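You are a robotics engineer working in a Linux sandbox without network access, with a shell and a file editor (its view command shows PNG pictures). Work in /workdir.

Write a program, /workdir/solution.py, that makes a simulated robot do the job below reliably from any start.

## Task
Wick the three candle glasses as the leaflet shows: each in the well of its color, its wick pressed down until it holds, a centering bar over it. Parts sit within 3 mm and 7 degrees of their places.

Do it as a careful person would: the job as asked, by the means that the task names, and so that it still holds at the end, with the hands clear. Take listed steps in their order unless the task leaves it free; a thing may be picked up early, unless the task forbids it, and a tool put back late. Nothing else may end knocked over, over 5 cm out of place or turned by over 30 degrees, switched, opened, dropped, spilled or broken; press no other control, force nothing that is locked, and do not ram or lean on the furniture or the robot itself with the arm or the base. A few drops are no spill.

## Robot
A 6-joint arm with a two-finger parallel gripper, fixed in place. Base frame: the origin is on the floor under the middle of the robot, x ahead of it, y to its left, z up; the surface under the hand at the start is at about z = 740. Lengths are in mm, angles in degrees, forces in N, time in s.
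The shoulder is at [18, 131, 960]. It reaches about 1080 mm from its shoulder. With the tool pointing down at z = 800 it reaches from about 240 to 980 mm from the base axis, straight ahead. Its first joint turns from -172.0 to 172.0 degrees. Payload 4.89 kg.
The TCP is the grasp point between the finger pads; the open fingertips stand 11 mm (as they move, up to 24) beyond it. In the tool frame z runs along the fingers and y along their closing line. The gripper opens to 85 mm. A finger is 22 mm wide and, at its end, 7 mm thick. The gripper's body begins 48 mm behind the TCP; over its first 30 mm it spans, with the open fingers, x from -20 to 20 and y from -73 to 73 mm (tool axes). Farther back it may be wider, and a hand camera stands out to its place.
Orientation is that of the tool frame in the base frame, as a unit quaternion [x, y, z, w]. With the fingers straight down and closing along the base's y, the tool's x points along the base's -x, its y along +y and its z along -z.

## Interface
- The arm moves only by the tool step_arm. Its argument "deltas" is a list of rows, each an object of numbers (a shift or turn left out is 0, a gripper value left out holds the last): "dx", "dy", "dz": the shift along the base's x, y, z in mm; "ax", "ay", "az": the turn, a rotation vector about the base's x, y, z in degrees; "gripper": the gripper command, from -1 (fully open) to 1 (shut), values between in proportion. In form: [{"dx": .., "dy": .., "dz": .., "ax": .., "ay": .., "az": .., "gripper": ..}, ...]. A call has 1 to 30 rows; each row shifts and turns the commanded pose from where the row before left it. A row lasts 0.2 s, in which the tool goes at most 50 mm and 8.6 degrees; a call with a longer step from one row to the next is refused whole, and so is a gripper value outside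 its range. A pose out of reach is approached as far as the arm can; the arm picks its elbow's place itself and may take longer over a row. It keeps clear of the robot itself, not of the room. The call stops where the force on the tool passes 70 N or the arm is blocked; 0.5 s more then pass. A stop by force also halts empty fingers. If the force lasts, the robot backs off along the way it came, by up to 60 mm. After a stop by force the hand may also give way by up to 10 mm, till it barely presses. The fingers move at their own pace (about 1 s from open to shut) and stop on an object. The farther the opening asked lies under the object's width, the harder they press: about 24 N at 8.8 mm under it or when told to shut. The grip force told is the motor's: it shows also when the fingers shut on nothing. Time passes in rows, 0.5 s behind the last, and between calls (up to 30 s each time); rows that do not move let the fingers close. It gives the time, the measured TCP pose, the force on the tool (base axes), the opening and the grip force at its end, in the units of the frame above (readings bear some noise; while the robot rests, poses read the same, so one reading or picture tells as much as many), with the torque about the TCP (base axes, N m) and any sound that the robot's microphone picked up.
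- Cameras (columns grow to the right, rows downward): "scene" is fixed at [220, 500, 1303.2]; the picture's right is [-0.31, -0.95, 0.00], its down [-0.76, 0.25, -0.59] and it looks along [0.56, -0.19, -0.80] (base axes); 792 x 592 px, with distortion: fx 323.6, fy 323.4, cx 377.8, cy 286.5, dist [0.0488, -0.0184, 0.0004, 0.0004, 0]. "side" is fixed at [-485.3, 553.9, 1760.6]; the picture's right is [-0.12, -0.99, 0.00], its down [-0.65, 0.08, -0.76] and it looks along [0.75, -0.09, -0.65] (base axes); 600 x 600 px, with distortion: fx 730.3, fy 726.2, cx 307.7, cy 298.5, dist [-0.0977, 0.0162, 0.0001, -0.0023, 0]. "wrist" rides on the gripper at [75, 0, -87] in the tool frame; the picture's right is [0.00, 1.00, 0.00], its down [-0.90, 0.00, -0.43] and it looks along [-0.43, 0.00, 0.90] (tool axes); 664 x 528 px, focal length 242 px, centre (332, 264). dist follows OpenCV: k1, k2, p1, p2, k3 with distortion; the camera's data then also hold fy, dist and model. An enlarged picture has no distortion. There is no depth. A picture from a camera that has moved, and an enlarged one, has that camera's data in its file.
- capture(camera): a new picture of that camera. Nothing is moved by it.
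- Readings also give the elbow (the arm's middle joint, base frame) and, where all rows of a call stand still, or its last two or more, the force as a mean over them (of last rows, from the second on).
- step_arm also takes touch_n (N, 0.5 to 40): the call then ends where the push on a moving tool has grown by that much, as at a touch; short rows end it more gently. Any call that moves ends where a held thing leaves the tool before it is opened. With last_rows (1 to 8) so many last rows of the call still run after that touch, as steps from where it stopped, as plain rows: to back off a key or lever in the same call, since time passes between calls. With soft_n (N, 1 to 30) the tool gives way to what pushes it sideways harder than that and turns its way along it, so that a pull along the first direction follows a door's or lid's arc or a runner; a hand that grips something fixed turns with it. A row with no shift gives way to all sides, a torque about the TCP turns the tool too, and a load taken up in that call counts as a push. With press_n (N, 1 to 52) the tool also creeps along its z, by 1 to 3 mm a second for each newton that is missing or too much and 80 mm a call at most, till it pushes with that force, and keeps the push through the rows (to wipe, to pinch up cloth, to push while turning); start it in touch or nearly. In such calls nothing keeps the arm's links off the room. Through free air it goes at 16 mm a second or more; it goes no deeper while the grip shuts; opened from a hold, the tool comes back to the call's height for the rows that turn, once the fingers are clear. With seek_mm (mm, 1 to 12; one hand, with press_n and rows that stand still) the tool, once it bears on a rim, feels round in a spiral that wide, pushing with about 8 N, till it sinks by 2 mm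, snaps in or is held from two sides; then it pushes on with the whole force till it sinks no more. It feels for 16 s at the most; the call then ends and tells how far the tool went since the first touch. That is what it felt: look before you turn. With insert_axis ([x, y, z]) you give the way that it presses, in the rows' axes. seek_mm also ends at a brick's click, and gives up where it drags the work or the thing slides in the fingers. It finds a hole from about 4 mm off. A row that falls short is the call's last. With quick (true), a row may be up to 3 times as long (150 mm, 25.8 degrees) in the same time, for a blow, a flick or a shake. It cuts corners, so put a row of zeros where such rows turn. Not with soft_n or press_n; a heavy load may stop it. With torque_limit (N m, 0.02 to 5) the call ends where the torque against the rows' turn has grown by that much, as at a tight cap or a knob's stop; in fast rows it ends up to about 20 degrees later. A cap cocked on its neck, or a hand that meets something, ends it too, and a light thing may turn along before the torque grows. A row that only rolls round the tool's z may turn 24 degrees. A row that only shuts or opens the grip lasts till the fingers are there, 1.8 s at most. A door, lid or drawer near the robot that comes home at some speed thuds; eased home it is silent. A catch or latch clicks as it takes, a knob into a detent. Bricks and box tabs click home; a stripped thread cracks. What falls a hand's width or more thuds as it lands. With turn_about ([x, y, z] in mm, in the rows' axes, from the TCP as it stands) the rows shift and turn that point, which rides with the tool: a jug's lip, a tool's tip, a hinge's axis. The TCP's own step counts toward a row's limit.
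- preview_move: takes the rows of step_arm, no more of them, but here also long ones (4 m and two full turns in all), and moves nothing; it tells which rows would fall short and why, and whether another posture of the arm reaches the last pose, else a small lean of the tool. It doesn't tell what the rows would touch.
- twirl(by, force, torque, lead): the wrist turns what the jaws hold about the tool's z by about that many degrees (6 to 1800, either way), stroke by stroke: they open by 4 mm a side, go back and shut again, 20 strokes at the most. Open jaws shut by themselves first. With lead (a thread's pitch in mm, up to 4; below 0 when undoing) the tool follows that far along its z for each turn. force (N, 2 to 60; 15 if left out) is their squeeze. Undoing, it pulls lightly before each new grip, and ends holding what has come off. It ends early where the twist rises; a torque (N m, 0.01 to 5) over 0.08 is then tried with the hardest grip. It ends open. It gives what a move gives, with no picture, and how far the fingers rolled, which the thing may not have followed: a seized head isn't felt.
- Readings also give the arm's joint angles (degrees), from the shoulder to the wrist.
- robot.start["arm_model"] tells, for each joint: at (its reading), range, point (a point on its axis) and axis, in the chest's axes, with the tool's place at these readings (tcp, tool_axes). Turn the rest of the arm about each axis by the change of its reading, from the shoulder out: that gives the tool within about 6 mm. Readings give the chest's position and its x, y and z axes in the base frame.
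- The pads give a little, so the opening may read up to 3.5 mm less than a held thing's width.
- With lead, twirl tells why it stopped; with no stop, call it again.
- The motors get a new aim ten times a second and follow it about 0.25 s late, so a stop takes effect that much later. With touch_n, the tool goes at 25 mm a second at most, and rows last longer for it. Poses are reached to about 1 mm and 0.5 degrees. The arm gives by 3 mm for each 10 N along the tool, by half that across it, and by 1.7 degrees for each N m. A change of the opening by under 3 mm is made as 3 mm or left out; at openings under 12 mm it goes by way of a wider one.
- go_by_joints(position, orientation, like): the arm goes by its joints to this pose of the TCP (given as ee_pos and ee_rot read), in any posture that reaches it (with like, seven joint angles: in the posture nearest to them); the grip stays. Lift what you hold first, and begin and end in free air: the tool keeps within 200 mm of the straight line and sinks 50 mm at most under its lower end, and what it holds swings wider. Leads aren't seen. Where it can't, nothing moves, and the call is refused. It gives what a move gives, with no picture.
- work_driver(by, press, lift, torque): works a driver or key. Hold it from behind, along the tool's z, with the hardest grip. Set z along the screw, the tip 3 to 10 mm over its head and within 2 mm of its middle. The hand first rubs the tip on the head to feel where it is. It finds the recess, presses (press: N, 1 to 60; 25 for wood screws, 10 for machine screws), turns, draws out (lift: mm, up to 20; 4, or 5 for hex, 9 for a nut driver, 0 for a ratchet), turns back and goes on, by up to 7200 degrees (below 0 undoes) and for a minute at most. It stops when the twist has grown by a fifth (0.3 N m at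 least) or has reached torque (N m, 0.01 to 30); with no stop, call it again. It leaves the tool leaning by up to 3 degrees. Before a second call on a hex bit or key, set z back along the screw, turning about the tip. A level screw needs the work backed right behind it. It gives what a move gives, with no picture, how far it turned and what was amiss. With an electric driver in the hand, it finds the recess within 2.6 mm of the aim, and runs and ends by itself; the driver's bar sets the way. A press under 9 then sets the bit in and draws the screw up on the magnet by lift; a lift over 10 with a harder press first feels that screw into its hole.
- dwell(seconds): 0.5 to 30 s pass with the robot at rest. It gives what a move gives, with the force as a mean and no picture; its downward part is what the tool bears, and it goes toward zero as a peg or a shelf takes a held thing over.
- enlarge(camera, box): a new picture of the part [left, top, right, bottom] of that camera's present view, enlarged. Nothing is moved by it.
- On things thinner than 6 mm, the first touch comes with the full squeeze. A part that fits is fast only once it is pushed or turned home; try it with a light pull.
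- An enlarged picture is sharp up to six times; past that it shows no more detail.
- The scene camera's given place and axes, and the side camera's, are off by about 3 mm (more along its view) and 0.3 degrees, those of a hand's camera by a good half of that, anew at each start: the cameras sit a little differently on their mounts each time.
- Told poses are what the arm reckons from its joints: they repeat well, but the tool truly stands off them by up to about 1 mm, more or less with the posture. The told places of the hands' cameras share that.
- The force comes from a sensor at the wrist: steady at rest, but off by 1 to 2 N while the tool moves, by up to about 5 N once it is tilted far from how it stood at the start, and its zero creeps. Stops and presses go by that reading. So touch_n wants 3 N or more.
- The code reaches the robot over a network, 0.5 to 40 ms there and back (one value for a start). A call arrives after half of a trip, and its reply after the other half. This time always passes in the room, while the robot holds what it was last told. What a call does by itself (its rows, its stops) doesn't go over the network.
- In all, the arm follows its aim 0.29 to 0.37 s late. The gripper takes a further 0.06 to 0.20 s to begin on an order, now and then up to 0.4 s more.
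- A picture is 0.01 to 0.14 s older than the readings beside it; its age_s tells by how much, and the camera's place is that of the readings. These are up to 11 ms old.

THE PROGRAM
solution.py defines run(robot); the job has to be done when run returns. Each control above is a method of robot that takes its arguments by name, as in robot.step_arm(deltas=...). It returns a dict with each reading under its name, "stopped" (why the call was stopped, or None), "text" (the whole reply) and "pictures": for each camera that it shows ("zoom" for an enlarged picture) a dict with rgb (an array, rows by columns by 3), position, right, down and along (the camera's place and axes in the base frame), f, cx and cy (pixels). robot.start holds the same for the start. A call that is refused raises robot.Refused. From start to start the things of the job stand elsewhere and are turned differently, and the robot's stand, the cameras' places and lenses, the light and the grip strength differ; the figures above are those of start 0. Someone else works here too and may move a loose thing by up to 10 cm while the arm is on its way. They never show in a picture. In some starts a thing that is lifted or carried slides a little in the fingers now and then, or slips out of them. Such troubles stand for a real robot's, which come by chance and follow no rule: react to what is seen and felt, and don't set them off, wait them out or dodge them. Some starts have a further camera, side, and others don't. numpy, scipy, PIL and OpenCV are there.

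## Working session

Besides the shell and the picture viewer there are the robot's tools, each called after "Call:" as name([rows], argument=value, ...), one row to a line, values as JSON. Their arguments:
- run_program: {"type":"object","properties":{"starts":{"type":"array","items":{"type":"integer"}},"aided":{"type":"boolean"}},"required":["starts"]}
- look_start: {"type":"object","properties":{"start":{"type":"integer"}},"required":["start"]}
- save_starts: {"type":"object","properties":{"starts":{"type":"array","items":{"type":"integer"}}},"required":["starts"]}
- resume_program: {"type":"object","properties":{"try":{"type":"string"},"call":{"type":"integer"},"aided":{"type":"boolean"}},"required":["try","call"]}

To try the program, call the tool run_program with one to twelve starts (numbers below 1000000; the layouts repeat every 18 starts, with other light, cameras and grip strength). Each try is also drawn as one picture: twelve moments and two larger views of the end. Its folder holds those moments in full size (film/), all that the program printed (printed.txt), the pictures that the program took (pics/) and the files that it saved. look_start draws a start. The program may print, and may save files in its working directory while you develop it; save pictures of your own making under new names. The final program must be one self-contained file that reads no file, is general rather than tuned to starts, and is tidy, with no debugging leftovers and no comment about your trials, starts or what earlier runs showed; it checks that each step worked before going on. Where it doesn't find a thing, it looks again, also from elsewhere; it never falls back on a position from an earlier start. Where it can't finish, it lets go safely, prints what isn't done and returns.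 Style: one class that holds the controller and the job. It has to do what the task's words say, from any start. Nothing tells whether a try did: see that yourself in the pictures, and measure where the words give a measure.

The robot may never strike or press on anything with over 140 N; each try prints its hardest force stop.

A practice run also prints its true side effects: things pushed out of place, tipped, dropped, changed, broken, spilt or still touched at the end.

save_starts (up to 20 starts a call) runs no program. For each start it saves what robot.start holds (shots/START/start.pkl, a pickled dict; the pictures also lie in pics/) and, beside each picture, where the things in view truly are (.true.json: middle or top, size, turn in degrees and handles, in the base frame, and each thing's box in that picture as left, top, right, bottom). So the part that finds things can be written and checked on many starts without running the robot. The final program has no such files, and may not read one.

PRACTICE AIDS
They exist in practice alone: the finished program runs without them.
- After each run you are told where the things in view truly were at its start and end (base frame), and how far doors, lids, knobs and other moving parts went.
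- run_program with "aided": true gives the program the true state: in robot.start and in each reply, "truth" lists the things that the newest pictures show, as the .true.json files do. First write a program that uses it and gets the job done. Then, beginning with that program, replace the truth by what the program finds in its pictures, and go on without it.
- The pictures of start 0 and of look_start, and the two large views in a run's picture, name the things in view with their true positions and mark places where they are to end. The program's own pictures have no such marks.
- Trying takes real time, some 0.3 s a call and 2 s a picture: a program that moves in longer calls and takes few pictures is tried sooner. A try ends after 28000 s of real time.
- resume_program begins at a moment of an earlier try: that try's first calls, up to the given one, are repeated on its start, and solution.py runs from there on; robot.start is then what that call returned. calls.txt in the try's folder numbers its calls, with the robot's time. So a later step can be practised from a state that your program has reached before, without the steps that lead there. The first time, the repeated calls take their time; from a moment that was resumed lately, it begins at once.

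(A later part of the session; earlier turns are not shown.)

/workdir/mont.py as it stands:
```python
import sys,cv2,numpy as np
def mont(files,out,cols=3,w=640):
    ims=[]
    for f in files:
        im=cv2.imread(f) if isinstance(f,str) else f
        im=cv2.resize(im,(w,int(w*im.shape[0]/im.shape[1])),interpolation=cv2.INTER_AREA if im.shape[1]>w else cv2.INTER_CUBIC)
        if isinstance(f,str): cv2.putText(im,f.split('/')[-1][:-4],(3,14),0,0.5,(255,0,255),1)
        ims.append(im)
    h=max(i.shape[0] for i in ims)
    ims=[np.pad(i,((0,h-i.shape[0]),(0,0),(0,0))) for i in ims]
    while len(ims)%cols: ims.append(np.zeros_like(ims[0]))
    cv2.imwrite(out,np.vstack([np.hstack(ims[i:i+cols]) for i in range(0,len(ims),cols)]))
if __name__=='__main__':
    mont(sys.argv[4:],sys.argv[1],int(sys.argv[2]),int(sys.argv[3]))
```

```bash
cd /workdir && cat src/p2_geom.py src/p3_see.py
```

```text
    # ------------------------------------------------------------------ geometry

    @staticmethod
    def pose(position=(0, 0, 0), turn=(0, 0, 0)):
        """A pose from a position and a rotation (a matrix, or a rotation vector in degrees)."""
        pose = np.eye(4)
        is_matrix = np.ndim(turn) == 2
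        pose[:3, :3] = turn if is_matrix else Rotation.from_rotvec(turn, degrees=True).as_matrix()
        pose[:3, 3] = position
        return pose

    @staticmethod
    def apply(pose, points):
        return np.asarray(points, float) @ pose[:3, :3].T + pose[:3, 3]

    @staticmethod
    def turn_between(start, end):
        """Rotation vector (base axes, degrees) that takes one pose's axes to another's."""
        return Rotation.from_matrix(end[:3, :3] @ start[:3, :3].T).as_rotvec(degrees=True)

    @staticmethod
    def heading(vector):
        return np.degrees(np.arctan2(vector[1], vector[0]))

    @staticmethod
    def wrap(angle):
        return (angle + 180) % 360 - 180

    @staticmethod
    def distance(a, b):
        return np.linalg.norm(a[:3, 3] - b[:3, 3])

    def raised(self, pose, height):
        return self.pose((0, 0, height)) @ pose

    def turned(self, pose, turn):
        """The pose turned about its own origin by a rotation vector in the base axes."""
        return self.pose(pose[:3, 3], self.pose(turn=turn)[:3, :3] @ pose[:3, :3])

    def tool_pose(self, position, yaw, lean=0.0, roll=0.0):
        """Fingers down, the camera looking toward yaw; lean tips the fingers that way."""
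        tilt = Rotation.from_euler("ZYX", [yaw, -lean, roll], degrees=True).as_matrix()
        return self.pose(position, tilt @ self.TOOL_DOWN)

    @staticmethod
    def circle(radius, z, x=0.0, corners=48):
        angle = np.linspace(0, 2 * np.pi, corners, endpoint=False)
        return np.c_[x + radius * np.cos(angle), radius * np.sin(angle), np.full(corners, z)]

    @staticmethod
    def rectangle(x0, x1, y0, y1, z):
        return np.array([[x0, y0, z], [x1, y0, z], [x1, y1, z], [x0, y1, z]], float)

    def corners(self, kind):
        """Points, in the thing's own frame, whose convex hull is its outline."""
        if kind in self.HUES:
            rings = ((self.GLASS_RADIUS - 2, 0), (self.GLASS_RADIUS, 2),
                     (self.GLASS_RADIUS, self.GLASS_HEIGHT - 1.2),
                     (self.GLASS_RADIUS - 1, self.GLASS_HEIGHT))
            return np.vstack([self.circle(radius, z) for radius, z in rings])
        if kind == "wick":
            return np.vstack([self.circle(self.TAB_RADIUS, 0, corners=24), (0, 0, self.WICK_LENGTH)])
        if kind == "leaflet":
            half, back, top = self.LEAFLET_HALF, self.LEAFLET_BACK, self.LEAFLET_HEIGHT
            return np.array([[-half, 0, 0], [half, 0, 0], [half, back, top], [-half, back, top]])
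        *sides, top = {"tray": self.TRAY, "stand": self.STAND, "bar": self.BAR}[kind]
        foot = self.BAR_STEP if kind == "bar" else 0
        return np.vstack([self.rectangle(*sides, foot), self.rectangle(*sides, top)])

    def surface(self, kind):
        """Points spread over the thing, in its own frame, to keep the hand clear of."""
        if kind in self.HUES:
            levels = np.linspace(0, self.GLASS_HEIGHT, 7)
            return np.vstack([self.circle(self.GLASS_RADIUS, z, corners=24) for z in levels])
        if kind == "wick":
            stem = np.linspace((0, 0, 0), (0, 0, self.WICK_LENGTH), 16)
            return np.vstack([stem, self.corners(kind)])
        if kind == "leaflet":
            half, back, top = self.LEAFLET_HALF, self.LEAFLET_BACK, self.LEAFLET_HEIGHT
            x, s = (a.ravel() for a in np.meshgrid(np.linspace(-half, half, 25),
                                                   np.linspace(-1, 1, 41)))
            return np.c_[x, back * (1 + s), top * (1 - abs(s))]
        x0, x1, y0, y1, top = {"tray": self.TRAY, "stand": self.STAND, "bar": self.BAR}[kind]
        x, y, z = np.meshgrid(np.linspace(x0, x1, int(x1 - x0) // 8 + 1),
                              np.linspace(y0, y1, int(y1 - y0) // 8 + 1), (0, top))
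        shell = (z == top) | (kind == "bar")
        return np.c_[x[shell], y[shell], z[shell]]

    # ------------------------------------------------------------------ pictures

    def make_view(self, picture):
        """A picture of the hand camera with its told pose and a mask that leaves out the hand."""
        axes = np.c_[picture["right"], picture["down"], picture["along"]]
        view = SimpleNamespace(
            rgb=picture["rgb"].astype(np.float32) + 4, colours=None,
            told=self.pose(picture["position"], Rotation.from_matrix(axes).as_matrix()),
            lens=np.array([[picture["f"], 0, picture["cx"] - 0.5],
                           [0, picture["f"], picture["cy"] - 0.5], [0, 0, 1]]))
        view.free = np.ones(view.rgb.shape[:2], np.float32)
        for low, high in (*self.finger_boxes(self.opening), ((-20, -73, -78), (20, 73, -48))):
            box = np.array(np.meshgrid(*zip(low, high))).reshape(3, -1).T
            self.blank(view, view.free, self.apply(self.tool, box))
        return view

    def camera(self, view):
        return view.told @ self.mount

    def project(self, view, points):
        local = self.apply(np.linalg.inv(self.camera(view)), points)
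        return (local @ view.lens.T)[..., :2] / np.maximum(local[..., 2:], 10)

    def blank(self, view, mask, points):
        """Zero the mask where the convex hull of the points shows."""
        pixels = np.clip(self.project(view, points), -2e4, 2e4).round().astype(np.int32)
        cv2.fillConvexPoly(mask, cv2.convexHull(pixels), 0)

    @staticmethod
    def sample(image, pixels):
        pixels = np.asarray(pixels, np.float32)
        grid = pixels.reshape(-1, pixels.shape[-2], 2)
        values = cv2.remap(image, grid[..., 0], grid[..., 1], cv2.INTER_LINEAR)
        return values.reshape(pixels.shape[:-1] + image.shape[2:])

    def capture(self):
        return self.make_view(self.robot.capture(camera="wrist")["pictures"]["wrist"])

    def zoom(self, points, margin=12):
        """An enlarged view of the points, and of margin mm around them."""
        here = SimpleNamespace(told=self.tool @ self.told_mount, lens=self.lens)
        points = np.atleast_2d(points)
        pixels = self.project(here, points)
        extra = margin * self.lens[0, 0] / np.linalg.norm(points.mean(0) - here.told[:3, 3])
        low = np.clip(pixels.min(0) - extra, 0, self.picture_size - 60)
        high = np.clip(pixels.max(0) + extra, low + 60, self.picture_size)
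        reply = self.robot.enlarge(camera="wrist", box=[int(edge) for edge in (*low, *high)])
        return self.make_view(reply["pictures"]["zoom"])

    def take_white(self, view):
        """The table under the hand gives the colour that counts as neutral."""
        patch = np.mgrid[-100:150:5, -120:120:5].reshape(2, -1).T + self.tool[:2, 3]
        pixels = self.project(view, np.c_[patch, np.full(len(patch), self.table)])
        rgb = self.sample(view.rgb, pixels)[self.sample(view.free, pixels) > 0.9]
        self.white = np.median(rgb, 0)

    def colours(self, view):
        """For each kind of surface, an image of how well each pixel matches it (0 to 1)."""
        if view.colours is not None:
            return view.colours

        def ramp(values, start, end):
            return np.clip((values - start) / (end - start), 0, 1).astype(np.float32)

        def near(centre, width):
            return ramp(abs(self.wrap(hue - centre)), 1.5 * width, width)

        balanced = cv2.GaussianBlur(view.rgb, (0, 0), 0.7) / self.white
        r, g, b = np.log(balanced).transpose(2, 0, 1)
        u, v = r - (g + b) / 2, 0.866 * (g - b)
        hue, strength, light = np.degrees(np.arctan2(v, u)), np.hypot(u, v), balanced.mean(2)
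        grey = (strength < 0.06) & (view.free > 0) & (light > 0.45)
        if grey.mean() > 0.05:
            light /= np.median(light[grey])
        view.colours = {
            "yellow": near(self.HUES["yellow"], 9) * ramp(strength, 0.3, 0.45),
            "green": near(self.HUES["green"], 36) * ramp(strength, 0.1, 0.17),
            "blue": near(self.HUES["blue"], 24) * ramp(strength, 0.12, 0.22),
            "bar": near(26, 10) * ramp(strength, 0.35, 0.5) * ramp(light, 0.55, 0.7),
            "stand": near(20, 20) * ramp(strength, 0.12, 0.22) * ramp(light, 0.75, 0.62),
            "tray": near(52, 16) * ramp(strength, 0.1, 0.16) * ramp(light, 0.9, 1.1),
            "leaflet": ramp(strength, 0.2, 0.14) * ramp(light, 1.05, 1.25),
            "table": ramp(strength, 0.14, 0.09) * ramp(light, 0.4, 0.55) * ramp(light, 1.3, 1.15)}
        view.colours["yellow"] *= np.maximum(ramp(light, 1.05, 0.9), ramp(strength, 0.55, 0.7))
        return view.colours

    # ------------------------------------------------------------------ coarse search

    def template(self, kind, yaw, cell):
        """Top-view masks of a thing and of the band around it, and the heights they hold at."""
        boxes = {"tray": self.TRAY, "stand": self.STAND, "bar": self.BAR,
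                 "leaflet": (-self.LEAFLET_HALF, self.LEAFLET_HALF, 0, 24, 8)}
        if kind in self.HUES:
            size, heights = self.GLASS_RADIUS, (4, 33, 62)
        else:
            x0, x1, y0, y1, top = boxes[kind]
            size, heights = np.hypot(x1, y1 - y0), (top - 2,)
        span = int((size + 30) / cell)
        north, east = np.mgrid[-span:span + 1, -span:span + 1] * cell
        cos, sin = np.cos(np.radians(yaw)), np.sin(np.radians(yaw))
        x, y = cos * east + sin * north, cos * north - sin * east
        if kind in self.HUES:
            gap = np.hypot(x, y) - self.GLASS_RADIUS
        else:
            gap = np.maximum.reduce([x0 - x, x - x1, y0 - y, y - y1])
        inside, band = gap < -1, (gap > 4) & (gap < 18)
        if kind == "leaflet":
            band &= y < y1
        if kind == "tray":
            x0, x1, y0, y1 = self.LABEL
            along = np.min([abs(x - middle) for middle in self.WELL_X], 0)
            labels = (along < x1) & (y > y0) & (y < y1)
            inside &= ~labels & (np.hypot(along, y) > self.WELL_RADIUS)
            band |= labels
        return [(mask / mask.sum()).astype(np.float32) for mask in (inside, band)], heights

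    def top_view(self, view, image, height, origin, cell, cells):
        """An image of the view laid on a square grid at this height over the table."""
        plane = np.array([[cell, 0, origin[0]], [0, cell, origin[1]],
                          [0, 0, self.table + height], [0, 0, 1]])
        warp = view.lens @ np.linalg.inv(self.camera(view))[:3] @ plane
        flat = cv2.warpPerspective(image, warp, (cells, cells),
                                   flags=cv2.INTER_LINEAR | cv2.WARP_INVERSE_MAP)
        flat[np.tensordot(warp[2, 1::-1], np.indices((cells, cells)), 1) < -warp[2, 2]] = 0
        return flat.transpose(2, 0, 1)

    def outline_table(self, views):
        """The table is the hull of the largest patch that has its grey in all views."""
        cell, cells = 8.0, 170
        origin = self.tray.pose[:2, 3] - cell * cells / 2
        seen, grey = sum(
            self.top_view(view, np.dstack([view.free, view.free * self.colours(view)["table"]]),
                          0, origin, cell, cells) for view in views)
        mask = cv2.morphologyEx((grey > 0.7 * seen).astype(np.uint8), cv2.MORPH_OPEN, np.ones((5, 5)))
        patches, _ = cv2.findContours(mask, cv2.RETR_EXTERNAL, cv2.CHAIN_APPROX_SIMPLE)
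        if patches:
            hull = cv2.convexHull(max(patches, key=cv2.contourArea))
            self.table_outline = (origin + cell * hull).astype(np.float32)

    def inside_table(self, point):
        """How far a point lies within the table's edge."""
        if self.table_outline is None:
            return np.inf
        return cv2.pointPolygonTest(self.table_outline, (float(point[0]), float(point[1])), True)

    def search(self, views, kind, centre, radius, most=2):
        """Scores and poses near centre where a thing's colour and shape show on the table."""
        cell = 4.0 if kind in ("tray", "leaflet") else 3.0
        cells = int(2 * radius / cell)
        origin = centre[:2, 3] - radius
        heights = self.template(kind, 0, cell)[1]
        total = np.zeros((3, cells, cells), np.float32)
        for view in views:
            usable = view.free.copy()
            for thing in self.things:
                if thing.placed or thing.kind in ("tray", "leaflet"):
                    self.blank(view, usable, self.apply(thing.pose, self.corners(thing.kind)))
            colours = self.colours(view)
            layers = np.dstack([usable, usable * colours[kind], usable * colours["table"]])
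            for height in heights:
                total += self.top_view(view, layers, height, origin, cell, cells) / len(heights)
        seen, match, table = total
        weight = np.minimum(seen, 1)
        match, table = (layer * weight / np.maximum(seen, 1e-3) for layer in (match, table))

        def blur(layer, mask):
            return cv2.filter2D(layer, -1, mask, borderType=cv2.BORDER_CONSTANT)

        yaws = {"tray": range(0, 360, 5), "leaflet": range(0, 360, 4),
                "stand": range(0, 180, 6), "bar": range(0, 180, 9)}.get(kind, (0,))
        best, best_yaw = np.zeros((2, cells, cells), np.float32)
        for yaw in yaws:
            (inside, band), _ = self.template(kind, yaw, cell)
            around = np.maximum(blur(weight, band), 0.2)
            score = (blur(match, inside) / np.maximum(blur(weight, inside), 0.6)
                     - blur(match, band) / around)
            score *= np.clip(blur(table, band) / around / 0.3, 0, 1)
            best_yaw[score > best] = yaw
            best = np.maximum(best, score)
        found = []
        best[best < cv2.dilate(best, np.ones((5, 5)))] = 0
        while len(found) < most and best.max() > 0.3:
            row, column = np.unravel_index(best.argmax(), best.shape)
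            yaw, place = float(best_yaw[row, column]), origin + cell * np.array([column, row])
            if self.inside_table(place) > 0 or kind == "leaflet":
                found.append((best.max(), self.pose((*place, self.table), (0, 0, yaw))))
            axes = (int(75 / cell), int(18 / cell)) if kind == "bar" else (int(45 / cell),) * 2
            cv2.ellipse(best, (int(column), int(row)), axes, yaw, 0, 360, 0, -1)
        return found

    # ------------------------------------------------------------------ fitting outlines

    def contrast(self, view, kind, fine=False):
        """An image in which the thing is brighter than its surroundings; if fine, all colours."""
        rgb = cv2.GaussianBlur(view.rgb, (0, 0), 0.8) / self.white
        r, g, b = np.log(rgb).transpose(2, 0, 1)
        if fine:
            return np.dstack([(r + g + b) / 6, r - g, 0.7 * (g - b)])
        if kind in ("tray", "leaflet"):
            return rgb.mean(2)
        if kind == "bar":
            return 1.5 * (r - g)
        if kind == "stand":
            return r - 1.5 * g
        darkest = np.minimum.reduce([r, g, b])
        return 0.5 * np.maximum.reduce([r, g, b]) - darkest

    def outlines(self, view, kind, pose, fine=False):
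        """Closed lines on the thing, in its own frame, with its bright side always on one hand.

        If fine, lines inside its silhouette are added.
        """
        def silhouette(corners):
            pixels = self.project(view, self.apply(pose, corners)).astype(np.float32)
            return corners[cv2.convexHull(pixels, clockwise=True, returnPoints=False).ravel()]

        if kind == "tray":
            top = self.TRAY[4]
            label = self.rectangle(*self.LABEL, top + 0.3)
            return ([self.rectangle(*self.TRAY)]
                    + [self.circle(self.WELL_RADIUS, top, x)[::-1] for x in self.WELL_X]
                    + [label[::-1] + (x, 0, 0) for x in self.WELL_X])
        if kind == "wick":
            stem = [self.circle(self.WICK_WIDTH / 2, z, corners=16) for z in (8, self.WICK_LENGTH)]
            return [self.circle(self.TAB_RADIUS, 1), silhouette(np.vstack(stem))]
        lines = [silhouette(self.corners(kind))]
        if fine and kind == "bar":
            lines += [self.rectangle(*self.BAR), self.circle(self.BAR_HOLE, self.BAR[4], corners=16)]
        elif fine and kind in self.HUES:
            lines += [self.circle(self.GLASS_RADIUS - self.GLASS_WALL, self.GLASS_HEIGHT - 0.7)]
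        return lines

    def outline_points(self, view, kind, pose, fine):
        """Points along the outlines, their pixels, and the outward normals in the picture."""
        lines = self.outlines(view, kind, pose, fine)
        starts, ends = (np.vstack([np.roll(line, shift, 0) for line in lines]) for shift in (0, -1))
        spacing = 8 if kind == "leaflet" else 2.5
        counts = np.maximum(np.linalg.norm(ends - starts, axis=1) // spacing, 1).astype(int)
        share = np.concatenate([(np.arange(n) + 0.5) / n for n in counts])[:, None]
        sides = np.repeat(ends - starts, counts, 0)
        points = np.repeat(starts, counts, 0) + share * sides
        pixels = self.project(view, self.apply(pose, points))
        along = self.project(view, self.apply(pose, points + 0.01 * sides)) - pixels
        along /= np.linalg.norm(along, axis=1, keepdims=True) + 1e-9
        return points, pixels, along[:, ::-1] * (-1, 1)

    def edges(self, view, image, kind, pose, reach):
        """Points of the outlines, the picture's edges within reach mm of them, and their normals.

        Also gives how many points could be looked at.
        """
        fine = image.ndim == 3
        points, pixels, outward = self.outline_points(view, kind, pose, fine)
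        along = outward[:, ::-1] * (1, -1)
        depth = self.apply(np.linalg.inv(self.camera(view)) @ pose, points)[:, 2]
        scale = view.lens[0, 0] / np.median(depth)
        width = np.ceil(max(reach * scale, 1.5)) + 1.5
        offsets = np.arange(-width, width + 0.1, 0.5)
        rays = pixels[:, None] + offsets[:, None] * outward[:, None]
        profile = np.mean([self.sample(image, rays + k * along[:, None]) for k in (-1.5, 0, 1.5)], 0)
        drop, offsets = profile[:, :-4] - profile[:, 4:], offsets[2:-2]
        if fine:
            drop = np.linalg.norm(drop, axis=2)
        peak = (drop * np.exp(-0.5 * (offsets / width) ** 2)).argmax(1)
        peak = np.clip(peak, 1, len(offsets) - 2)
        a, b, c = (drop[np.arange(len(points)), peak + k] for k in (-1, 0, 1))
        shift = offsets[peak] + np.clip(0.25 * (a - c) / np.minimum(a - 2 * b + c, -1e-6), -1, 1)
        visible = (self.sample(view.free, rays).min(1) > 0.99) & (depth > 20)
        good = visible & (b > 0.035)
        found = pixels + shift[:, None] * outward
        return points[good], found[good], outward[good] / max(scale, 1.5), visible.sum()

    def fit(self, views, kind, pose, vary, spreads, reaches, fine=False):
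        """Lay a thing's outlines on the edges in the views.

        vary(pose, values) gives the pose changed by the free values, which are expected to lie
        within spreads. Returns the pose and the share of its visible outline that lies on edges.
        """
        images = [self.contrast(view, kind, fine) for view in views]
        values = np.zeros(len(spreads))
        for reach in reaches:
            now = vary(pose, values)
            edges = [self.edges(view, image, kind, now, reach) for view, image in zip(views, images)]
            if sum(len(edge[0]) for edge in edges) < 12:
                return pose, 0.0

            def misses(trial):
                moved = vary(pose, trial)
                parts = [((self.project(view, self.apply(moved, points)) - found) * normals).sum(1)
                         for view, (points, found, normals, _) in zip(views, edges)]
                return np.concatenate(parts + [0.15 * trial / np.asarray(spreads)])

            result = least_squares(misses, values, loss="cauchy", f_scale=0.2 * reach, max_nfev=12)
            values = result.x
        on_edge = (abs(result.fun[:-len(spreads)]) < 0.5).sum()
        return vary(pose, values), on_edge / max(sum(edge[3] for edge in edges), 40)

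    def fit_on_table(self, views, kind, pose, reaches, fine=False):
        def slide(start, values):
            return self.pose((*values[:2], 0)) @ self.turned(start, (0, 0, values[2]))
        return self.fit(views, kind, pose, slide, (10, 10, 10), reaches, fine)

    def edge_maps(self, view, blur):
        """For eight directions, how clearly an edge across that direction shows at each pixel."""
        image = cv2.GaussianBlur(self.contrast(view, None, True), (0, 0), blur)
        down, right = np.gradient(image, axis=(0, 1))
        slopes = np.array([np.linalg.norm(np.cos(angle) * right + np.sin(angle) * down, axis=2)
                           for angle in np.arange(8) * np.pi / 8], np.float32)
        slopes = np.maximum(slopes - np.roll(slopes, 4, 0), 0) * (blur + 1)
        clear = slopes / (slopes + 0.05)
        return np.array([layer - cv2.blur(layer, (6 * int(blur) + 9,) * 2) for layer in clear])

    def edge_scores(self, view, maps, kind, pose, others):
        """How well the thing's outlines, as they show at pose, lie on edges at the other poses."""
        points, _, normals = self.outline_points(view, kind, pose, True)
        turn = np.round(np.arctan2(normals[:, 1], normals[:, 0]) * 8 / np.pi).astype(int) % 8
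        moved = points @ others[:, :3, :3].transpose(0, 2, 1) + others[:, None, :3, 3]
        column, row = self.project(view, moved).round().astype(int).transpose(2, 0, 1)
        rows, columns = view.free.shape
        inside = (row >= 0) & (row < rows) & (column >= 0) & (column < columns)
        row, column = row * inside, column * inside
        seen = inside * view.free[row, column]
        return (maps[turn, row, column] * seen).sum(1) / (seen.sum(1) + 0.1 * len(points))

    def find_hold(self, thing):
        """How the held thing sits in the hand. It can slide and swing between the pads."""
        start = self.tool @ thing.hold
        points = self.apply(start, self.corners(thing.kind))
        view = self.zoom(np.vstack([points, points - (0, 0, 25)]))
        return np.linalg.inv(self.tool) @ self.fit_in_hand(view, thing.kind, start)

    def fit_in_hand(self, view, kind, start):
        side = self.tool[:3, 1]
        ahead = np.cross(side, (0, 0, 1))
        pads = self.pose(self.apply(self.tool, (0, 0, 10)))
        from_pads = np.linalg.inv(pads) @ start
        swung = np.array([self.turned(pads, angle * side) @ from_pads for angle in range(-24, 25)])
        sink, drift = (a.ravel() for a in np.mgrid[-4:36:1.25, -6:6.1:1.0])
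        trials = np.repeat(swung[:, None], len(sink), 1)
        trials[..., :3, 3] += drift[:, None] * ahead - sink[:, None] * (0, 0, 1)
        trials = trials.reshape(-1, 4, 4)
        scores = self.edge_scores(view, self.edge_maps(view, 2.5), kind, start, trials)
        guesses = [start]
        for _ in range(8):
            guesses.append(trials[scores.argmax()])
            scores[np.linalg.norm((trials - guesses[-1]) * (30, 30, 30, 1), axis=(1, 2)) < 2.5] = -1

        def slide(pose, values):
            change = self.pose(values[:3], (0, values[3], 0))
            return self.tool @ change @ np.linalg.inv(self.tool) @ pose

        poses = [self.fit([view], kind, guess, slide, (2, 0.5, 2, 2), (1.5, 1, 0.7), True)[0]
                 for guess in guesses]
        maps = self.edge_maps(view, 1.0)
        scores = [self.edge_scores(view, maps, kind, pose, pose[None])[0] for pose in poses]
        scores[0] += 0.04
        self.scores = scores
        return poses[int(np.argmax(scores))]
```

```bash
cd /workdir && cat src/p4_move.py src/p5_boxes.py src/p9_tail.py; cat mk.sh ev.sh; cat dev/debug.py
```

```text
    # ------------------------------------------------------------------ planning

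    def plan_grasp(self, thing):
        """The way to take hold of a thing that is in reach and keeps best clear of the others."""
        options = []
        if thing.kind == "bar":
            width = 2 * self.BAR[3]
            tip = self.finger_reach(width)
            for yaw, lean, offset, spare in product(
                    self.heading(thing.pose[:, 0]) + np.array([0, 180]), range(-30, 36, 5),
                    (0, -12, 12, -24, 24), (14, 7)):
                tool = self.tool_pose((0, 0, 0), yaw, lean)
                height = 5.5 + 4 * abs(tool[2, 0])
                tool[:3, 3] = self.apply(thing.pose, (offset, 0, height)) - tip * tool[:3, 2]
                options.append((abs(lean) / 5 + abs(offset) / 12 + (spare < 14), tool, width + spare))
        else:
            width, height = ((self.WICK_WIDTH, self.WICK_LENGTH - 20) if thing.kind == "wick"
                             else (2 * self.GLASS_RADIUS, self.GLASS_HEIGHT - 18))
            for yaw, lean, spare in product(range(0, 360, 10), range(-20, 31, 5), (20, 10)):
                tool = self.tool_pose(self.apply(thing.pose, (0, 0, height)), yaw, lean)
                options.append((abs(lean) / 5 + (spare < 20), tool, width + spare))
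        best = self.choose(options, self.obstacles(thing))
        if best is None:
            raise RuntimeError("it cannot be reached")
        return SimpleNamespace(tool=best[0], opening=best[1], width=width)

    def plan_placing(self, seat, like=None):
        """The tool pose that puts the held thing on a seat; with like, the one nearest to that."""
        turns = (0, 180) if self.held.kind == "bar" else range(0, 360, 5)
        tools = [seat @ self.pose(turn=(0, 0, turn)) @ np.linalg.inv(self.held.hold) for turn in turns]
        if like is not None:
            return min(tools, key=lambda tool: np.linalg.norm(self.turn_between(like, tool)))
        beneath = [thing for thing in self.things
                   if thing.placed and np.linalg.norm(thing.pose[:2, 3] - seat[:2, 3]) < 10]
        options = [(np.linalg.norm(self.turn_between(self.tool, tool)) / 200, tool, self.opening + 11)
                   for tool in tools]
        best = self.choose(options, self.obstacles(*beneath))
        if best is None:
            raise RuntimeError("its place cannot be reached with this hold")
        return best[0]

    def viewpoint(self, point, distance, yaw, lean=0):
        """A tool pose from which the point shows, clear of the fingers, at about that distance."""
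        options = []
        for turn, tip, farther in product(range(-180, 180, 15), range(-30, 46, 5), (0, 60, 120)):
            tool = self.tool_pose((0, 0, 0), yaw + turn, tip)
            sight = self.told_mount[:3, 3] + (distance + farther) * np.array([-0.14, 0, 0.99])
            tool[:3, 3] = point - tool[:3, :3] @ sight
            options.append((abs(turn) / 15 + abs(tip - lean) / 10 + farther / 30, tool,
                            self.FULL_OPENING))
        best = self.choose(options, self.obstacles(), margins=(25, 15), lift=0)
        if best is None:
            raise RuntimeError("there is no free place to look from")
        return best[0]

    def choose(self, options, obstacles, margins=(10, 7, 4, 1.5), lift=80):
        """Of (cost, tool pose, opening), the cheapest that the hand can come down to from above."""
        best, best_cost = None, np.inf
        for cost, tool, opening in sorted(options, key=lambda option: option[0]):
            if cost >= best_cost:
                break
            arm = self.posture(tool)
            if min(arm.spare, self.posture(self.raised(tool, lift)).spare) < 0 or abs(arm.roll) > 165:
                continue
            cost += abs(arm.roll) / 120 if lift else 0
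            for margin in margins:
                total = cost + 6 * (1 - margin / margins[0])
                if total >= best_cost:
                    break
                if self.headroom(tool, opening, obstacles, margin) <= 0:
                    best, best_cost = (tool, opening), total
        return best

    def obstacles(self, *ignored):
        clouds = [self.apply(thing.pose, self.surface(thing.kind)) for thing in self.things
                  if not any(thing is other for other in ignored)]
        return np.vstack(clouds + [np.zeros((0, 3))])

    def headroom(self, tool, opening, obstacles, margin, load=None):
        """How far hand, wrist and load must rise from a pose to be over the table and obstacles."""
        joints = self.posture(tool).joints
        parts = [(tool, np.concatenate([self.finger_boxes(opening), self.HAND_BOXES])),
                 (np.eye(4), joints[:, None] + [[-self.JOINT_RADIUS], [self.JOINT_RADIUS]])]
        if load:
            points = self.surface(load.kind)
            parts.append((tool @ load.hold, np.array([[points.min(0), points.max(0)]])))
        rise = -np.inf
        for frame, boxes in parts:
            up = frame[2, :3] + 1e-9
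            rise = max(rise, self.table + 1 - frame[2, 3] - (boxes * up).min(1).sum(1).min())
            local = self.apply(np.linalg.inv(frame), obstacles)
            for boxes in (np.array([[boxes.min((0, 1)), boxes.max((0, 1))]]), boxes):
                ends = (local[:, None, None] - boxes - [[-margin], [margin]]) / up
                enter, leave = ends.min(2).max(2), ends.max(2).min(2)
                local = local[(enter < leave).any(1)]
            rise = max(rise, leave[enter < leave].max(initial=-np.inf))
        return rise

    def read_arm(self, start):
        """Take the arm's link lengths from its model."""
        model = start["arm_model"]
        points = np.array(model["point"]) + start["chest position"]
        axes = np.array(model["axis"])
        self.base, self.shoulder_height = points[0, :2], points[1, 2]
        self.links = [np.linalg.norm(np.cross(points[b] - points[a], axes[1]))
                      for a, b in ((1, 3), (3, 4))]
        self.side_offset = (points[5] - points[0]) @ axes[1]
        self.wrist_offset = abs((points[6] - points[5]) @ axes[5])
        self.tool_length = abs((model["tcp"] - np.array(model["point"][5])) @ axes[6])

    def posture(self, tool):
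        """For a tool pose: the first and last joint's angles, the reach to spare, the wrist's joints."""
        along = tool[:3, 2]
        wrist = tool[:3, 3] - self.tool_length * along
        out = wrist[:2] - self.base
        swing = np.arctan2(out[1], out[0]) - np.arcsin(
            self.side_offset / max(np.linalg.norm(out), self.side_offset))
        side = np.array([-np.sin(swing), np.cos(swing), 0])
        ahead = np.cross(along, side)
        ahead /= np.linalg.norm(ahead)
        bend = wrist - self.wrist_offset * ahead
        forearm = bend - self.side_offset * side
        stretch = np.linalg.norm(forearm - (*self.base, self.shoulder_height))
        roll = np.degrees(np.arctan2(np.cross(ahead, -tool[:3, 0]) @ along, ahead @ -tool[:3, 0]))
        return SimpleNamespace(swing=np.degrees(swing), roll=roll,
                               spare=min(0.988 * sum(self.links) - stretch, stretch - 220),
                               joints=np.array([wrist, bend, forearm]))

    def track(self, goal, bow, spacing):
        """Poses from here to goal along a line that is bowed to one side and kept within reach."""
        start = self.aim
        arms = self.posture(start), self.posture(goal)
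        twist = arms[1].swing - arms[0].swing - (arms[1].roll - arms[0].roll)
        rest = self.turn_between(self.turned(start, (0, 0, twist)), goal)
        rest = self.pose(turn=(0, 0, -twist))[:3, :3] @ rest
        way = goal[:3, 3] - start[:3, 3]
        aside = bow * np.cross(way, (0, 0, 1))
        steps = max(np.linalg.norm(way[:2]) * (1 + abs(bow)) / spacing, abs(twist) / 8,
                    np.linalg.norm(rest) / 5)
        poses = [self.pose(share * way + np.sin(np.pi * share) * aside)
                 @ self.turned(self.turned(start, share * rest), (0, 0, share * twist))
                 for share in np.linspace(0, 1, int(steps) + 2)]
        for pose in poses[1:-1]:
            for _ in range(30):
                out = pose[:2, 3] - self.base
                short = -self.posture(pose).spare
                if short <= 3:
                    break
                inward = 1 if np.linalg.norm(out) > 600 else -1
                pose[:2, 3] -= inward * out / np.linalg.norm(out) * min(short, 20)
        return poses

    def route(self, goal, opening=0):
        """The lowest way to goal over everything seen, as legs that each end after a climb.

        A load is carried low and over the table; the empty hand passes high over all parts.
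        """
        obstacles, widest, load = self.obstacles(), max(self.opening, opening), self.held
        margin, spacing = (8, 16) if load else (20, 35)
        best_cost = np.inf
        for bow in (0, 0.15, -0.15, 0.3, -0.3, 0.5, -0.5, 0.8, -0.8):
            poses = self.track(goal, bow, spacing)
            places = np.array([pose[:3, 3] for pose in poses])
            steps = np.linalg.norm(np.diff(places[:, :2], axis=0), axis=1)
            if steps.sum() >= best_cost:
                break
            gone = np.r_[0, steps.cumsum()]
            levels = []
            for pose, near in zip(poses, np.minimum(gone, gone[-1] - gone)):
                rise = self.headroom(pose, widest, obstacles, min(margin, 3 + near / 4), load)
                if load:
                    foot = self.apply(pose @ load.hold, self.surface(load.kind))[:, 2].min()
                    rise = max(rise, self.table + self.CARRY_HEIGHT - foot)
                else:
                    rise = max(rise, 0, self.table + 160 - pose[2, 3])
                levels.append(pose[2, 3] + rise)
            levels = np.maximum(levels[:-1], levels[1:])
            cost = (steps * (1 + (levels - min(levels.min(), places[:, 2].min())) / 25)).sum()
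            if load:
                cost += 100 * sum(self.inside_table(place) < 40 for place in places)
            if cost < best_cost:
                best_cost, best = cost, (poses, levels)
        legs, height = [[]], self.aim[2, 3]
        for start, end, level in zip(best[0], best[0][1:], best[1]):
            legs[-1].append(self.raised(start, level - start[2, 3]))
            if level > height + 15:
                legs.append([])
            legs[-1].append(self.raised(end, level - end[2, 3]))
            height = level
        legs[-1].append(goal)
        return legs

    def travel(self, goal, opening=None):
        """Take the empty hand to a pose."""
        poses = [pose for leg in self.route(goal, opening or 0) for pose in leg]
        if not self.move(*poses, opening=opening):
            raise RuntimeError("the arm was stopped on its way")

    # ------------------------------------------------------------------ moving

    def note(self, reply):
        self.tool = self.pose(reply["ee_pos"], Rotation.from_quat(reply["ee_rot"]).as_matrix())
        self.opening = float(np.clip(reply["gripper_width"], 0, self.FULL_OPENING))
        self.force = np.array(reply.get("mean force", reply["ft_force"]), float)
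        for line in reply["text"].splitlines():
            if line.startswith("heard"):
                self.sounds += re.findall("[a-z]+", line)[1:]

    def move(self, *poses, opening=None, pace=45, **options):
        """Go through the poses in straight rows of at most pace mm. False if stopped before."""
        rows = []
        for pose in poses:
            shift, turn = pose[:3, 3] - self.aim[:3, 3], self.turn_between(self.aim, pose)
            count = int(np.ceil(max(np.linalg.norm(shift) / pace, np.linalg.norm(turn) / 8) - 1e-6))
            row = map(float, np.r_[shift, turn] / max(count, 1))
            rows += [dict(zip(("dx", "dy", "dz", "ax", "ay", "az"), row))] * count
            self.aim = pose.copy()
        rows += [{"dz": 0.0}, {"dz": 0.0}]
        if opening is not None:
            rows[0] = {**rows[0], "gripper": self.grip_command(opening)}
        for first in range(0, len(rows), 30):
            reply = self.robot.step_arm(deltas=rows[first:first + 30], **options)
            self.note(reply)
            if reply["stopped"] or "out of reach" in reply["text"]:
                self.aim = self.tool.copy()
                return False
        return True

    def settle(self, goal):
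        """Go to a pose in free air and take out what the arm misses it by."""
        self.move(goal)
        for _ in range(3):
            miss = goal[:3, 3] - self.tool[:3, 3]
            if np.linalg.norm(miss) < 0.6:
                break
            self.move(self.pose(0.7 * miss) @ self.aim)
        self.aim = goal.copy()

    def press_down(self, goal, push):
        """Go down toward goal, giving way sideways, until the load bears this push or snaps home."""
        free_steps = 2
        for _ in range(40):
            above, load = self.tool[2, 3] - goal[2, 3], self.force - self.idle_force
            if load[2] > push or above < 1 or "snap" in self.sounds:
                return
            free_steps = free_steps + 1 if load[2] < 2 else 0
            if free_steps < 3:
                aside = 0.1 * load[:2] * (np.linalg.norm(load[:2]) > 1.5)
                self.move(self.pose((*aside, -1.5)) @ self.aim)
            else:
                depth, pace = (above - 16, 3) if above > 26 else (above, 1.5)
                if not self.move(self.raised(self.aim, -depth), pace=pace, touch_n=3):
                    free_steps = -1

    def grip_command(self, opening):
        return float(np.clip(1 - 2 * opening / self.FULL_OPENING, -1, 1))

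    def grip(self, opening):
        self.note(self.robot.step_arm(deltas=[{"gripper": self.grip_command(opening)}]))

    @staticmethod
    def finger_reach(opening):
        """How far the fingertips stand beyond the TCP at this opening."""
        return np.sqrt(57 ** 2 - (opening / 2 - 6) ** 2) - 32.7

    def finger_boxes(self, opening):
        """Boxes round the pads, the fingers and their links, as low and high corners (tool frame)."""
        pad, tip = opening / 2, self.finger_reach(opening)
        boxes = np.array([[(-11.5, pad, tip - 38), (11.5, pad + 7.5, tip)],
                          [(-8, pad + 3, tip - 38), (8, pad + 15, tip - 4)],
                          [(-20, pad + 1, -60), (20, pad + 31, tip - 36)]])
        return np.concatenate([boxes, np.sort(boxes * (1, -1, 1), axis=1)])


def run(robot):
    CandleWicker(robot).run()
#!/bin/sh
cd /workdir; cat src/p*.py > solution.py; [ "$1" = final ] || cat dev/debug.py >> solution.py; python3 -m py_compile solution.py
#!/bin/sh
# events of a run batch
for d in /workdir/runs/$1_start*; do echo "== ${d##*/} $(grep -o 'gf [0-9.]*' $d/log.txt | head -1)"; grep -v "^  [fhp.] \|^G \|^mount\|^map\|heard: snap\|All three" $d/log.txt | grep -v "T [0-9]* \(.* glass .*781.0\]\|wick .*81[01].0\]\|centering bar .*817.0\]\) tilt 0" | cut -c1-${2:-170} | head -${3:-14}; done


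import pickle, traceback, time
np.set_printoptions(precision=1, suppress=True, linewidth=200)
class Tap:
    def __init__(s, r): s.r = r; s.start = r.start; s.Refused = r.Refused; s.n = 0; s.truth = r.start.get('truth'); s.t = 0; s.gf = 0
    def __getattr__(s, name):
        def f(**kw):
            out = getattr(s.r, name)(**kw); s.n += 1
            s.t = out.get('time_s', s.t); s.gf = out.get('grip_force', s.gf)
            if out.get('pictures') and 'truth' in out: s.truth = out['truth']; s.watch()
            odd = [l[:70] for l in out['text'].split('\n') if l.split(':')[0] not in ('time_s','ee_pos','ee_rot','ft_force','torque','gripper_width','grip_force','joint angles','elbow','chest position','chest axes','mean force') and not l.startswith('joints allow')] if name not in ('capture','enlarge') else []
            if odd: print('  .' if 'as was asked' in out['text'] and len(odd) == 1 else '  !', s.n, odd, out.get('ee_pos'), out.get('gripper_width'), out.get('ft_force'))
            return out
        return f
    def watch(s):
        last = s.__dict__.setdefault('last', list(s.start.get('truth') or []))
        for t in s.truth:
            same = [o for o in last if o['name'] == t['name']]
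            if not any(np.linalg.norm(np.subtract(t['centre'], o['centre'])) < 1.8 and abs(t['tilt'] - o['tilt']) < 2 for o in same):
                loc = CandleWicker.apply(np.linalg.inv(s.j.tool), t['centre'])
                if same and not (s.j.held and np.linalg.norm(loc) < 80): print('    T', s.n, t['name'].replace('candle ', ''), t['centre'], 'tilt', t['tilt'], 'yaw', t['yaw'])
                last.append(t)
class Dbg(CandleWicker):
    def __init__(s, r):
        s.log = []; r.j = s; s.events = []; super().__init__(r)
    def near(s, kind, pose):
        T = [t for t in (s.robot.truth or []) if kind in t['name'] and not (kind == 'wick' and t['name'] != 'candle wick')]
        if not T: return ''
        h = {'bar': 7, 'wick': 55.5, 'stand': 9}.get(kind, 33); c = s.apply(pose, (0, 0, h))
        t = min(T, key=lambda t: np.linalg.norm(c - t['centre']))
        return 'est-true %s tilt %s yaw %s' % (c - t['centre'], t['tilt'], t['yaw'])
    def rec(s, views, kind, pose, out, q, dof):
        s.log.append(dict(n=s.robot.n, kind=kind, start=pose, out=out, q=q, tool=s.tool, opening=s.opening, mount=s.mount, table=s.table, white=s.white, truth=s.robot.truth, nv=len(views), dof=dof))
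    def fit(s, views, kind, pose, vary, spreads, *a, **k):
        out, q = super().fit(views, kind, pose, vary, spreads, *a, **k)
        if not s.held:
            s.rec(views, kind, pose, out, q, len(spreads))
            if views[0].lens[0, 0] > 250 and a[0][-1] < 2:
                print('  f', s.robot.n, kind, len(spreads), 'q %.2f' % q, out[:3, 3], 'moved', out[:3, 3] - pose[:3, 3], s.near(kind, out))
        return out, q
    def fit_in_hand(s, view, kind, start):
        out = super().fit_in_hand(view, kind, start); s.rec([view], kind, start, out, max(s.scores), -1)
        d = out[:3, 3] - start[:3, 3]; a = np.linalg.norm(s.turn_between(start, out))
        print('  SLID' if np.linalg.norm(d) > 3 or a > 2.5 else '  h', s.robot.n, kind, 'sc %.2f' % max(s.scores), 'at', out[:3, 3].round(), 'moved', d, '%.1f deg' % a, s.near(kind, out), 'w', s.opening, 'gf', s.robot.gf)
        return out
    def calibrate(s):
        out = super().calibrate(); print('mount', s.mount[:3, 3], 'table %.2f' % s.table); return out
    def find_layout(s):
        super().find_layout(); print('map', [(t.kind, t.pose[:2, 3].round().astype(int).tolist()) for t in s.things if t.kind != 'wick'])
    def plan_grasp(s, thing, *a, **k):
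        g = super().plan_grasp(thing, *a, **k)
        if g: print('G', s.robot.n, 't', s.robot.t, thing.kind, thing.pose[:3, 3], 'lean %.0f roll %.0f open %.0f' % (np.degrees(np.arccos(min(1, -g.tool[2, 2]))), s.posture(g.tool).roll, g.opening))
        return g
    def press_down(s, goal, *a, **k):
        n = s.robot.n; out = super().press_down(goal, *a, **k); print('  p', s.robot.n, 'off', s.tool[:3, 3] - goal[:3, 3], 'F', s.force - s.idle_force, 'calls', s.robot.n - n, s.sounds); return out
def run(robot):
    import contextlib, io
    buf = io.StringIO(); t0 = time.process_time()
    with contextlib.redirect_stdout(buf):
        j = Dbg(Tap(robot))
        try: j.run()
        except Exception: print(traceback.format_exc()[-900:])
    pickle.dump(j.log, open('log.pkl', 'wb')); open('log.txt', 'w').write(buf.getvalue())
    print('cpu %.0f' % (time.process_time() - t0), buf.getvalue().strip().split('\n')[-1][:150])
```

```bash
cd /workdir && grep -n "wick" runs/013_start4/log.txt | head -30 | cut -c1-220; echo; sed -n '/^G .* wick/,+25p' runs/013_start4/log.txt | head -50 | cut -c1-220
```

```text
28:G 105 t 206.7 wick [527.4 381.4 746. ] lean 0 roll -4 open 23
30:  h 116 wick sc 0.34 at [528. 381. 775.] moved [ 0.4  0.3 -0.9] 0.2 deg est-true [ 0.5  0.4 -1.1] tilt 0 yaw -56.0 w 3.2 gf 24.9
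31:  h 119 wick sc 0.33 at [334. 556. 821.] moved [ 0.1  0.2 -1.3] 0.6 deg est-true [ 0.4  1.3 -1.6] tilt 0 yaw -37.0 w 3.2 gf 24.7
32:  h 121 wick sc 0.33 at [338. 621. 822.] moved [-0.5 -0.6  2.3] 1.0 deg est-true [-1.1  0.1  0.5] tilt 0 yaw -34.0 w 3.2 gf 24.5
37:    T 135 wick [339.0, 622.0, 810.0] tilt 0 yaw -28.0
38:G 135 t 274.4 wick [560.7 331.5 746. ] lean 0 roll 1 open 23
40:  SLID 146 wick sc 0.29 at [557. 330. 768.] moved [-3.7 -1.2 -8.1] 3.2 deg est-true [-6.  -1.8 21.1] tilt 0 yaw -33.0 w 3.2 gf 24.3
42:    T 148 wick [546.0, 272.0, 801.0] tilt 0 yaw -73.0
43:    T 148 wick stand [529.0, 329.0, 749.0] tilt 0 yaw -73.0
44:  h 148 wick sc 0.05 at [511. 356. 770.] moved [0. 0. 0.] 0.0 deg est-true [-12.2  11.2  20.5] tilt 18 yaw -42.0 w 5.2 gf 27.8
46:green wick: it slipped out of the fingers
47:    T 153 wick [487.0, 371.0, 761.0] tilt 88 yaw 26.0
48:    T 153 wick [526.0, 264.0, 801.0] tilt 0 yaw -82.0
49:    T 153 wick stand [517.0, 323.0, 749.0] tilt 0 yaw -82.0
50:G 153 t 303.5 wick [526.6 264.7 746. ] lean 0 roll -5 open 23
52:  h 161 wick sc 0.32 at [526. 265. 775.] moved [ 0.5  0.6 -0.8] 0.2 deg est-true [ 0.7  0.8 -1.2] tilt 0 yaw -83.0 w 3.2 gf 24.2
53:  h 164 wick sc 0.35 at [408. 492. 821.] moved [ 0.5 -0.1 -1.3] 0.5 deg est-true [ 0.4  1.5 -1.9] tilt 0 yaw -69.0 w 2.9 gf 24.6
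54:  SLID 166 wick sc 0.35 at [410. 551. 819.] moved [-0.4 -0.3 -1. ] 2.8 deg est-true [-1.6 -0.9 -1.3] tilt 0 yaw -66.0 w 2.9 gf 24.7
59:    T 181 wick [410.0, 551.0, 810.0] tilt 0 yaw -66.0
61:blue wick: the arm was stopped on its way
63:blue wick: the arm was stopped on its way
65:blue wick: the arm was stopped on its way
67:blue wick: the arm was stopped on its way
69:blue wick: the arm was stopped on its way
71:blue wick: the arm was stopped on its way
73:blue wick: the arm was stopped on its way
75:blue wick: the arm was stopped on its way
76:Stopped: the blue wick could not be put in place. Not done: blue wick, yellow bar, green bar, blue bar.

G 105 t 206.7 wick [527.4 381.4 746. ] lean 0 roll -4 open 23
  f 107 stand 3 q 0.98 [561.1 331.9 740. ] moved [-0.  0.  0.] est-true [0.1 0.9 0. ] tilt 0 yaw -56.0
  h 116 wick sc 0.34 at [528. 381. 775.] moved [ 0.4  0.3 -0.9] 0.2 deg est-true [ 0.5  0.4 -1.1] tilt 0 yaw -56.0 w 3.2 gf 24.9
  h 119 wick sc 0.33 at [334. 556. 821.] moved [ 0.1  0.2 -1.3] 0.6 deg est-true [ 0.4  1.3 -1.6] tilt 0 yaw -37.0 w 3.2 gf 24.7
  h 121 wick sc 0.33 at [338. 621. 822.] moved [-0.5 -0.6  2.3] 1.0 deg est-true [-1.1  0.1  0.5] tilt 0 yaw -34.0 w 3.2 gf 24.5
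  . 125 ['stopped in row 9: the force on the tool changed by as much as was aske'] [339.4, 623.1, 845.6] 3.2 [0.2, 0.2, 1.0]
  p 126 off [-0.   0.4  5.3] F [0.3 0.3 3.1] calls 3 []
  ! 130 ['heard: snap'] [339.3, 623.1, 844.5] 3.2 [-1.6, -2.0, 14.0]
  p 130 off [-0.1  0.  27. ] F [-1.1 -1.5 14.1] calls 4 ['snap']
    T 135 wick [339.0, 622.0, 810.0] tilt 0 yaw -28.0
G 135 t 274.4 wick [560.7 331.5 746. ] lean 0 roll 1 open 23
  f 137 stand 3 q 0.97 [560.7 331.5 740. ] moved [ 0. -0.  0.] est-true [-0.3  0.5  0. ] tilt 0 yaw -56.0
  SLID 146 wick sc 0.29 at [557. 330. 768.] moved [-3.7 -1.2 -8.1] 3.2 deg est-true [-6.  -1.8 21.1] tilt 0 yaw -33.0 w 3.2 gf 24.3
  . 147 ['stopped in row 9: the force on the tool changed by as much as was aske'] [515.7, 360.1, 869.2] 5.2 [0.6, -2.4, 0.2]
    T 148 wick [546.0, 272.0, 801.0] tilt 0 yaw -73.0
    T 148 wick stand [529.0, 329.0, 749.0] tilt 0 yaw -73.0
  h 148 wick sc 0.05 at [511. 356. 770.] moved [0. 0. 0.] 0.0 deg est-true [-12.2  11.2  20.5] tilt 18 yaw -42.0 w 5.2 gf 27.8
  ! 149 ['stopped in row 8: the held thing left the tool; the commanded pose is '] [479.8, 390.7, 870.4] 0.0 [0.3, -0.2, 0.3]
green wick: it slipped out of the fingers
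    T 153 wick [487.0, 371.0, 761.0] tilt 88 yaw 26.0
    T 153 wick [526.0, 264.0, 801.0] tilt 0 yaw -82.0
    T 153 wick stand [517.0, 323.0, 749.0] tilt 0 yaw -82.0
G 153 t 303.5 wick [526.6 264.7 746. ] lean 0 roll -5 open 23
  f 155 stand 3 q 0.90 [516.3 323.5 740. ] moved [ 0. -0.  0.] est-true [-0.7  0.5  0. ] tilt 0 yaw -82.0
  h 161 wick sc 0.32 at [526. 265. 775.] moved [ 0.5  0.6 -0.8] 0.2 deg est-true [ 0.7  0.8 -1.2] tilt 0 yaw -83.0 w 3.2 gf 24.2
  h 164 wick sc 0.35 at [408. 492. 821.] moved [ 0.5 -0.1 -1.3] 0.5 deg est-true [ 0.4  1.5 -1.9] tilt 0 yaw -69.0 w 2.9 gf 24.6
```

```bash
cd /workdir && cat dev/showfit.py; ls runs/013_start4 runs/013_start4/pics | head -40; cat dev/offline.py | head -60; cat dev/t_hand.py
```

```text
import sys; sys.path.insert(0,'/workdir/dev'); sys.path.insert(0,'/workdir')
from offline import *
from util import load
from mont import mont
def picmap(run):
    calls=[l.split() for l in open(f'/workdir/runs/{run}/calls.txt')]
    ns=[int(c[0]) for c in calls if c[3] in('capture','enlarge')]
    fs=[f for f in sorted(glob.glob(f'/workdir/runs/{run}/pics/*.png'),key=lambda f:int(f.split('/')[-1].split('_')[0])) if not f.split('/')[-1].startswith('000')]
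    return dict(zip(ns,fs))
def entries(run,ns=None):
    pm=picmap(run)
    for e in pickle.load(open(f'/workdir/runs/{run}/log.pkl','rb')):
        if e['nv']!=1 or (ns and e['n'] not in ns) or e['n'] not in pm: continue
        j=bare(e['white']); j.mount=e['mount']; j.table=e['table']; j.tool=e['tool']; j.opening=e['opening']
        yield e,j,j.make_view(load(pm[e['n']]))
if __name__=='__main__':
    ims=[]
    for e,j,v in entries(sys.argv[1],[int(a) for a in sys.argv[2:]]):
        ims.append(draw(j,v,[(e['kind'],e['out'])]))
        ims.append(cv2.cvtColor(np.clip(j.contrast(v,e['kind'])*200+50,0,255).astype(np.uint8),cv2.COLOR_GRAY2BGR))
    mont(ims,'/workdir/m.png',4,480)
runs/013_start4:
calls.txt
film
film.png
log.pkl
log.txt
pics
printed.txt
solution.py

runs/013_start4/pics:
000_scene.json
000_scene.png
000_side.json
000_side.png
000_wrist.json
000_wrist.png
003_wrist.json
003_wrist.png
006_wrist.json
006_wrist.png
008_wrist.json
008_wrist.png
011_wrist.json
011_wrist.png
014_zoom.json
014_zoom.png
017_zoom.json
017_zoom.png
018_wrist.json
018_wrist.png
020_zoom.json
020_zoom.png
023_zoom.json
023_zoom.png
024_wrist.json
024_wrist.png
027_zoom.json
027_zoom.png
031_wrist.json
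import sys; sys.path.insert(0,'/workdir/dev'); sys.path.insert(0,'/workdir')
import glob,pickle,time,json
import numpy as np,cv2
np.set_printoptions(precision=2,suppress=True,linewidth=160)
def build():
    src=''.join(open(f).read() for f in sorted(glob.glob('/workdir/src/p*.py')))
    ns={}; exec(compile(src,'sol','exec'),ns); return ns['CandleWicker'],ns
CW,ns=build()
from types import SimpleNamespace as NS
MOUNT=CW.pose((75,0,-87),np.array([[0,1,0],[-0.9028,0,-0.43],[-0.43,0,0.9028]]).T)
def bare(white=None):
    j=CW.__new__(CW); j.mount=np.eye(4); j.table=740.; j.things=[]; j.opening=85.; j.scores=[]; j.white=white; return j
def view_of(j,p,opening=85):
    j.opening=opening
    j.tool=CW.pose(p['position'],np.c_[p['right'],p['down'],p['along']])@np.linalg.inv(MOUNT); return j.make_view(p)
def draw(j,v,things,scale=1):
    im=np.clip(v.rgb-4,0,255).astype(np.uint8)[...,::-1].copy(); im[v.free==0]=im[v.free==0]//2+np.array([60,0,60],np.uint8)
    im=cv2.resize(im,None,fx=scale,fy=scale,interpolation=cv2.INTER_CUBIC)
    for k,P in things:
        for l in j.outlines(v,k,P):
            cv2.polylines(im,[(((j.project(v,j.apply(P,l))+.5)*scale-.5)*16).round().astype(np.int32)],True,(0,0,255),1,cv2.LINE_AA,4)
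    return im
import sys; sys.path.insert(0,'/workdir/dev')
from showfit import *
ims=[]
for run in sys.argv[1:]:
  for e,j,v in entries(run):
    if e['dof']!=4: continue
    k=e['kind']
    T=[t for t in e['truth'] if k in t['name']]
    h={'bar':7}.get(k,33); t=min(T,key=lambda t:np.linalg.norm(j.apply(e['start'],(0,0,h))-t['centre']))
    res=[]
    for pert in ((0,0,0),(2,-12,6)):
        st=j.pose(pert[0]*j.tool[:3,0]+(0,0,-pert[1]))@j.tool@j.pose(turn=(0,pert[2],0))@np.linalg.inv(j.tool)@e['start']
        t0=time.time(); P=j.fit_in_hand(v,k,st)
        res.append('%s tilt %.1f sc %s'%(np.round(j.apply(np.linalg.inv(j.tool),j.apply(P,(0,0,h)))-j.apply(np.linalg.inv(j.tool),t['centre']),1),np.degrees(np.arccos(min(1,P[2,2]))),np.round(j.scores,2)))
    print(run[-2:],e['n'],k,t['tilt'],' | '.join(res),'%.1fs'%(time.time()-t0))
```

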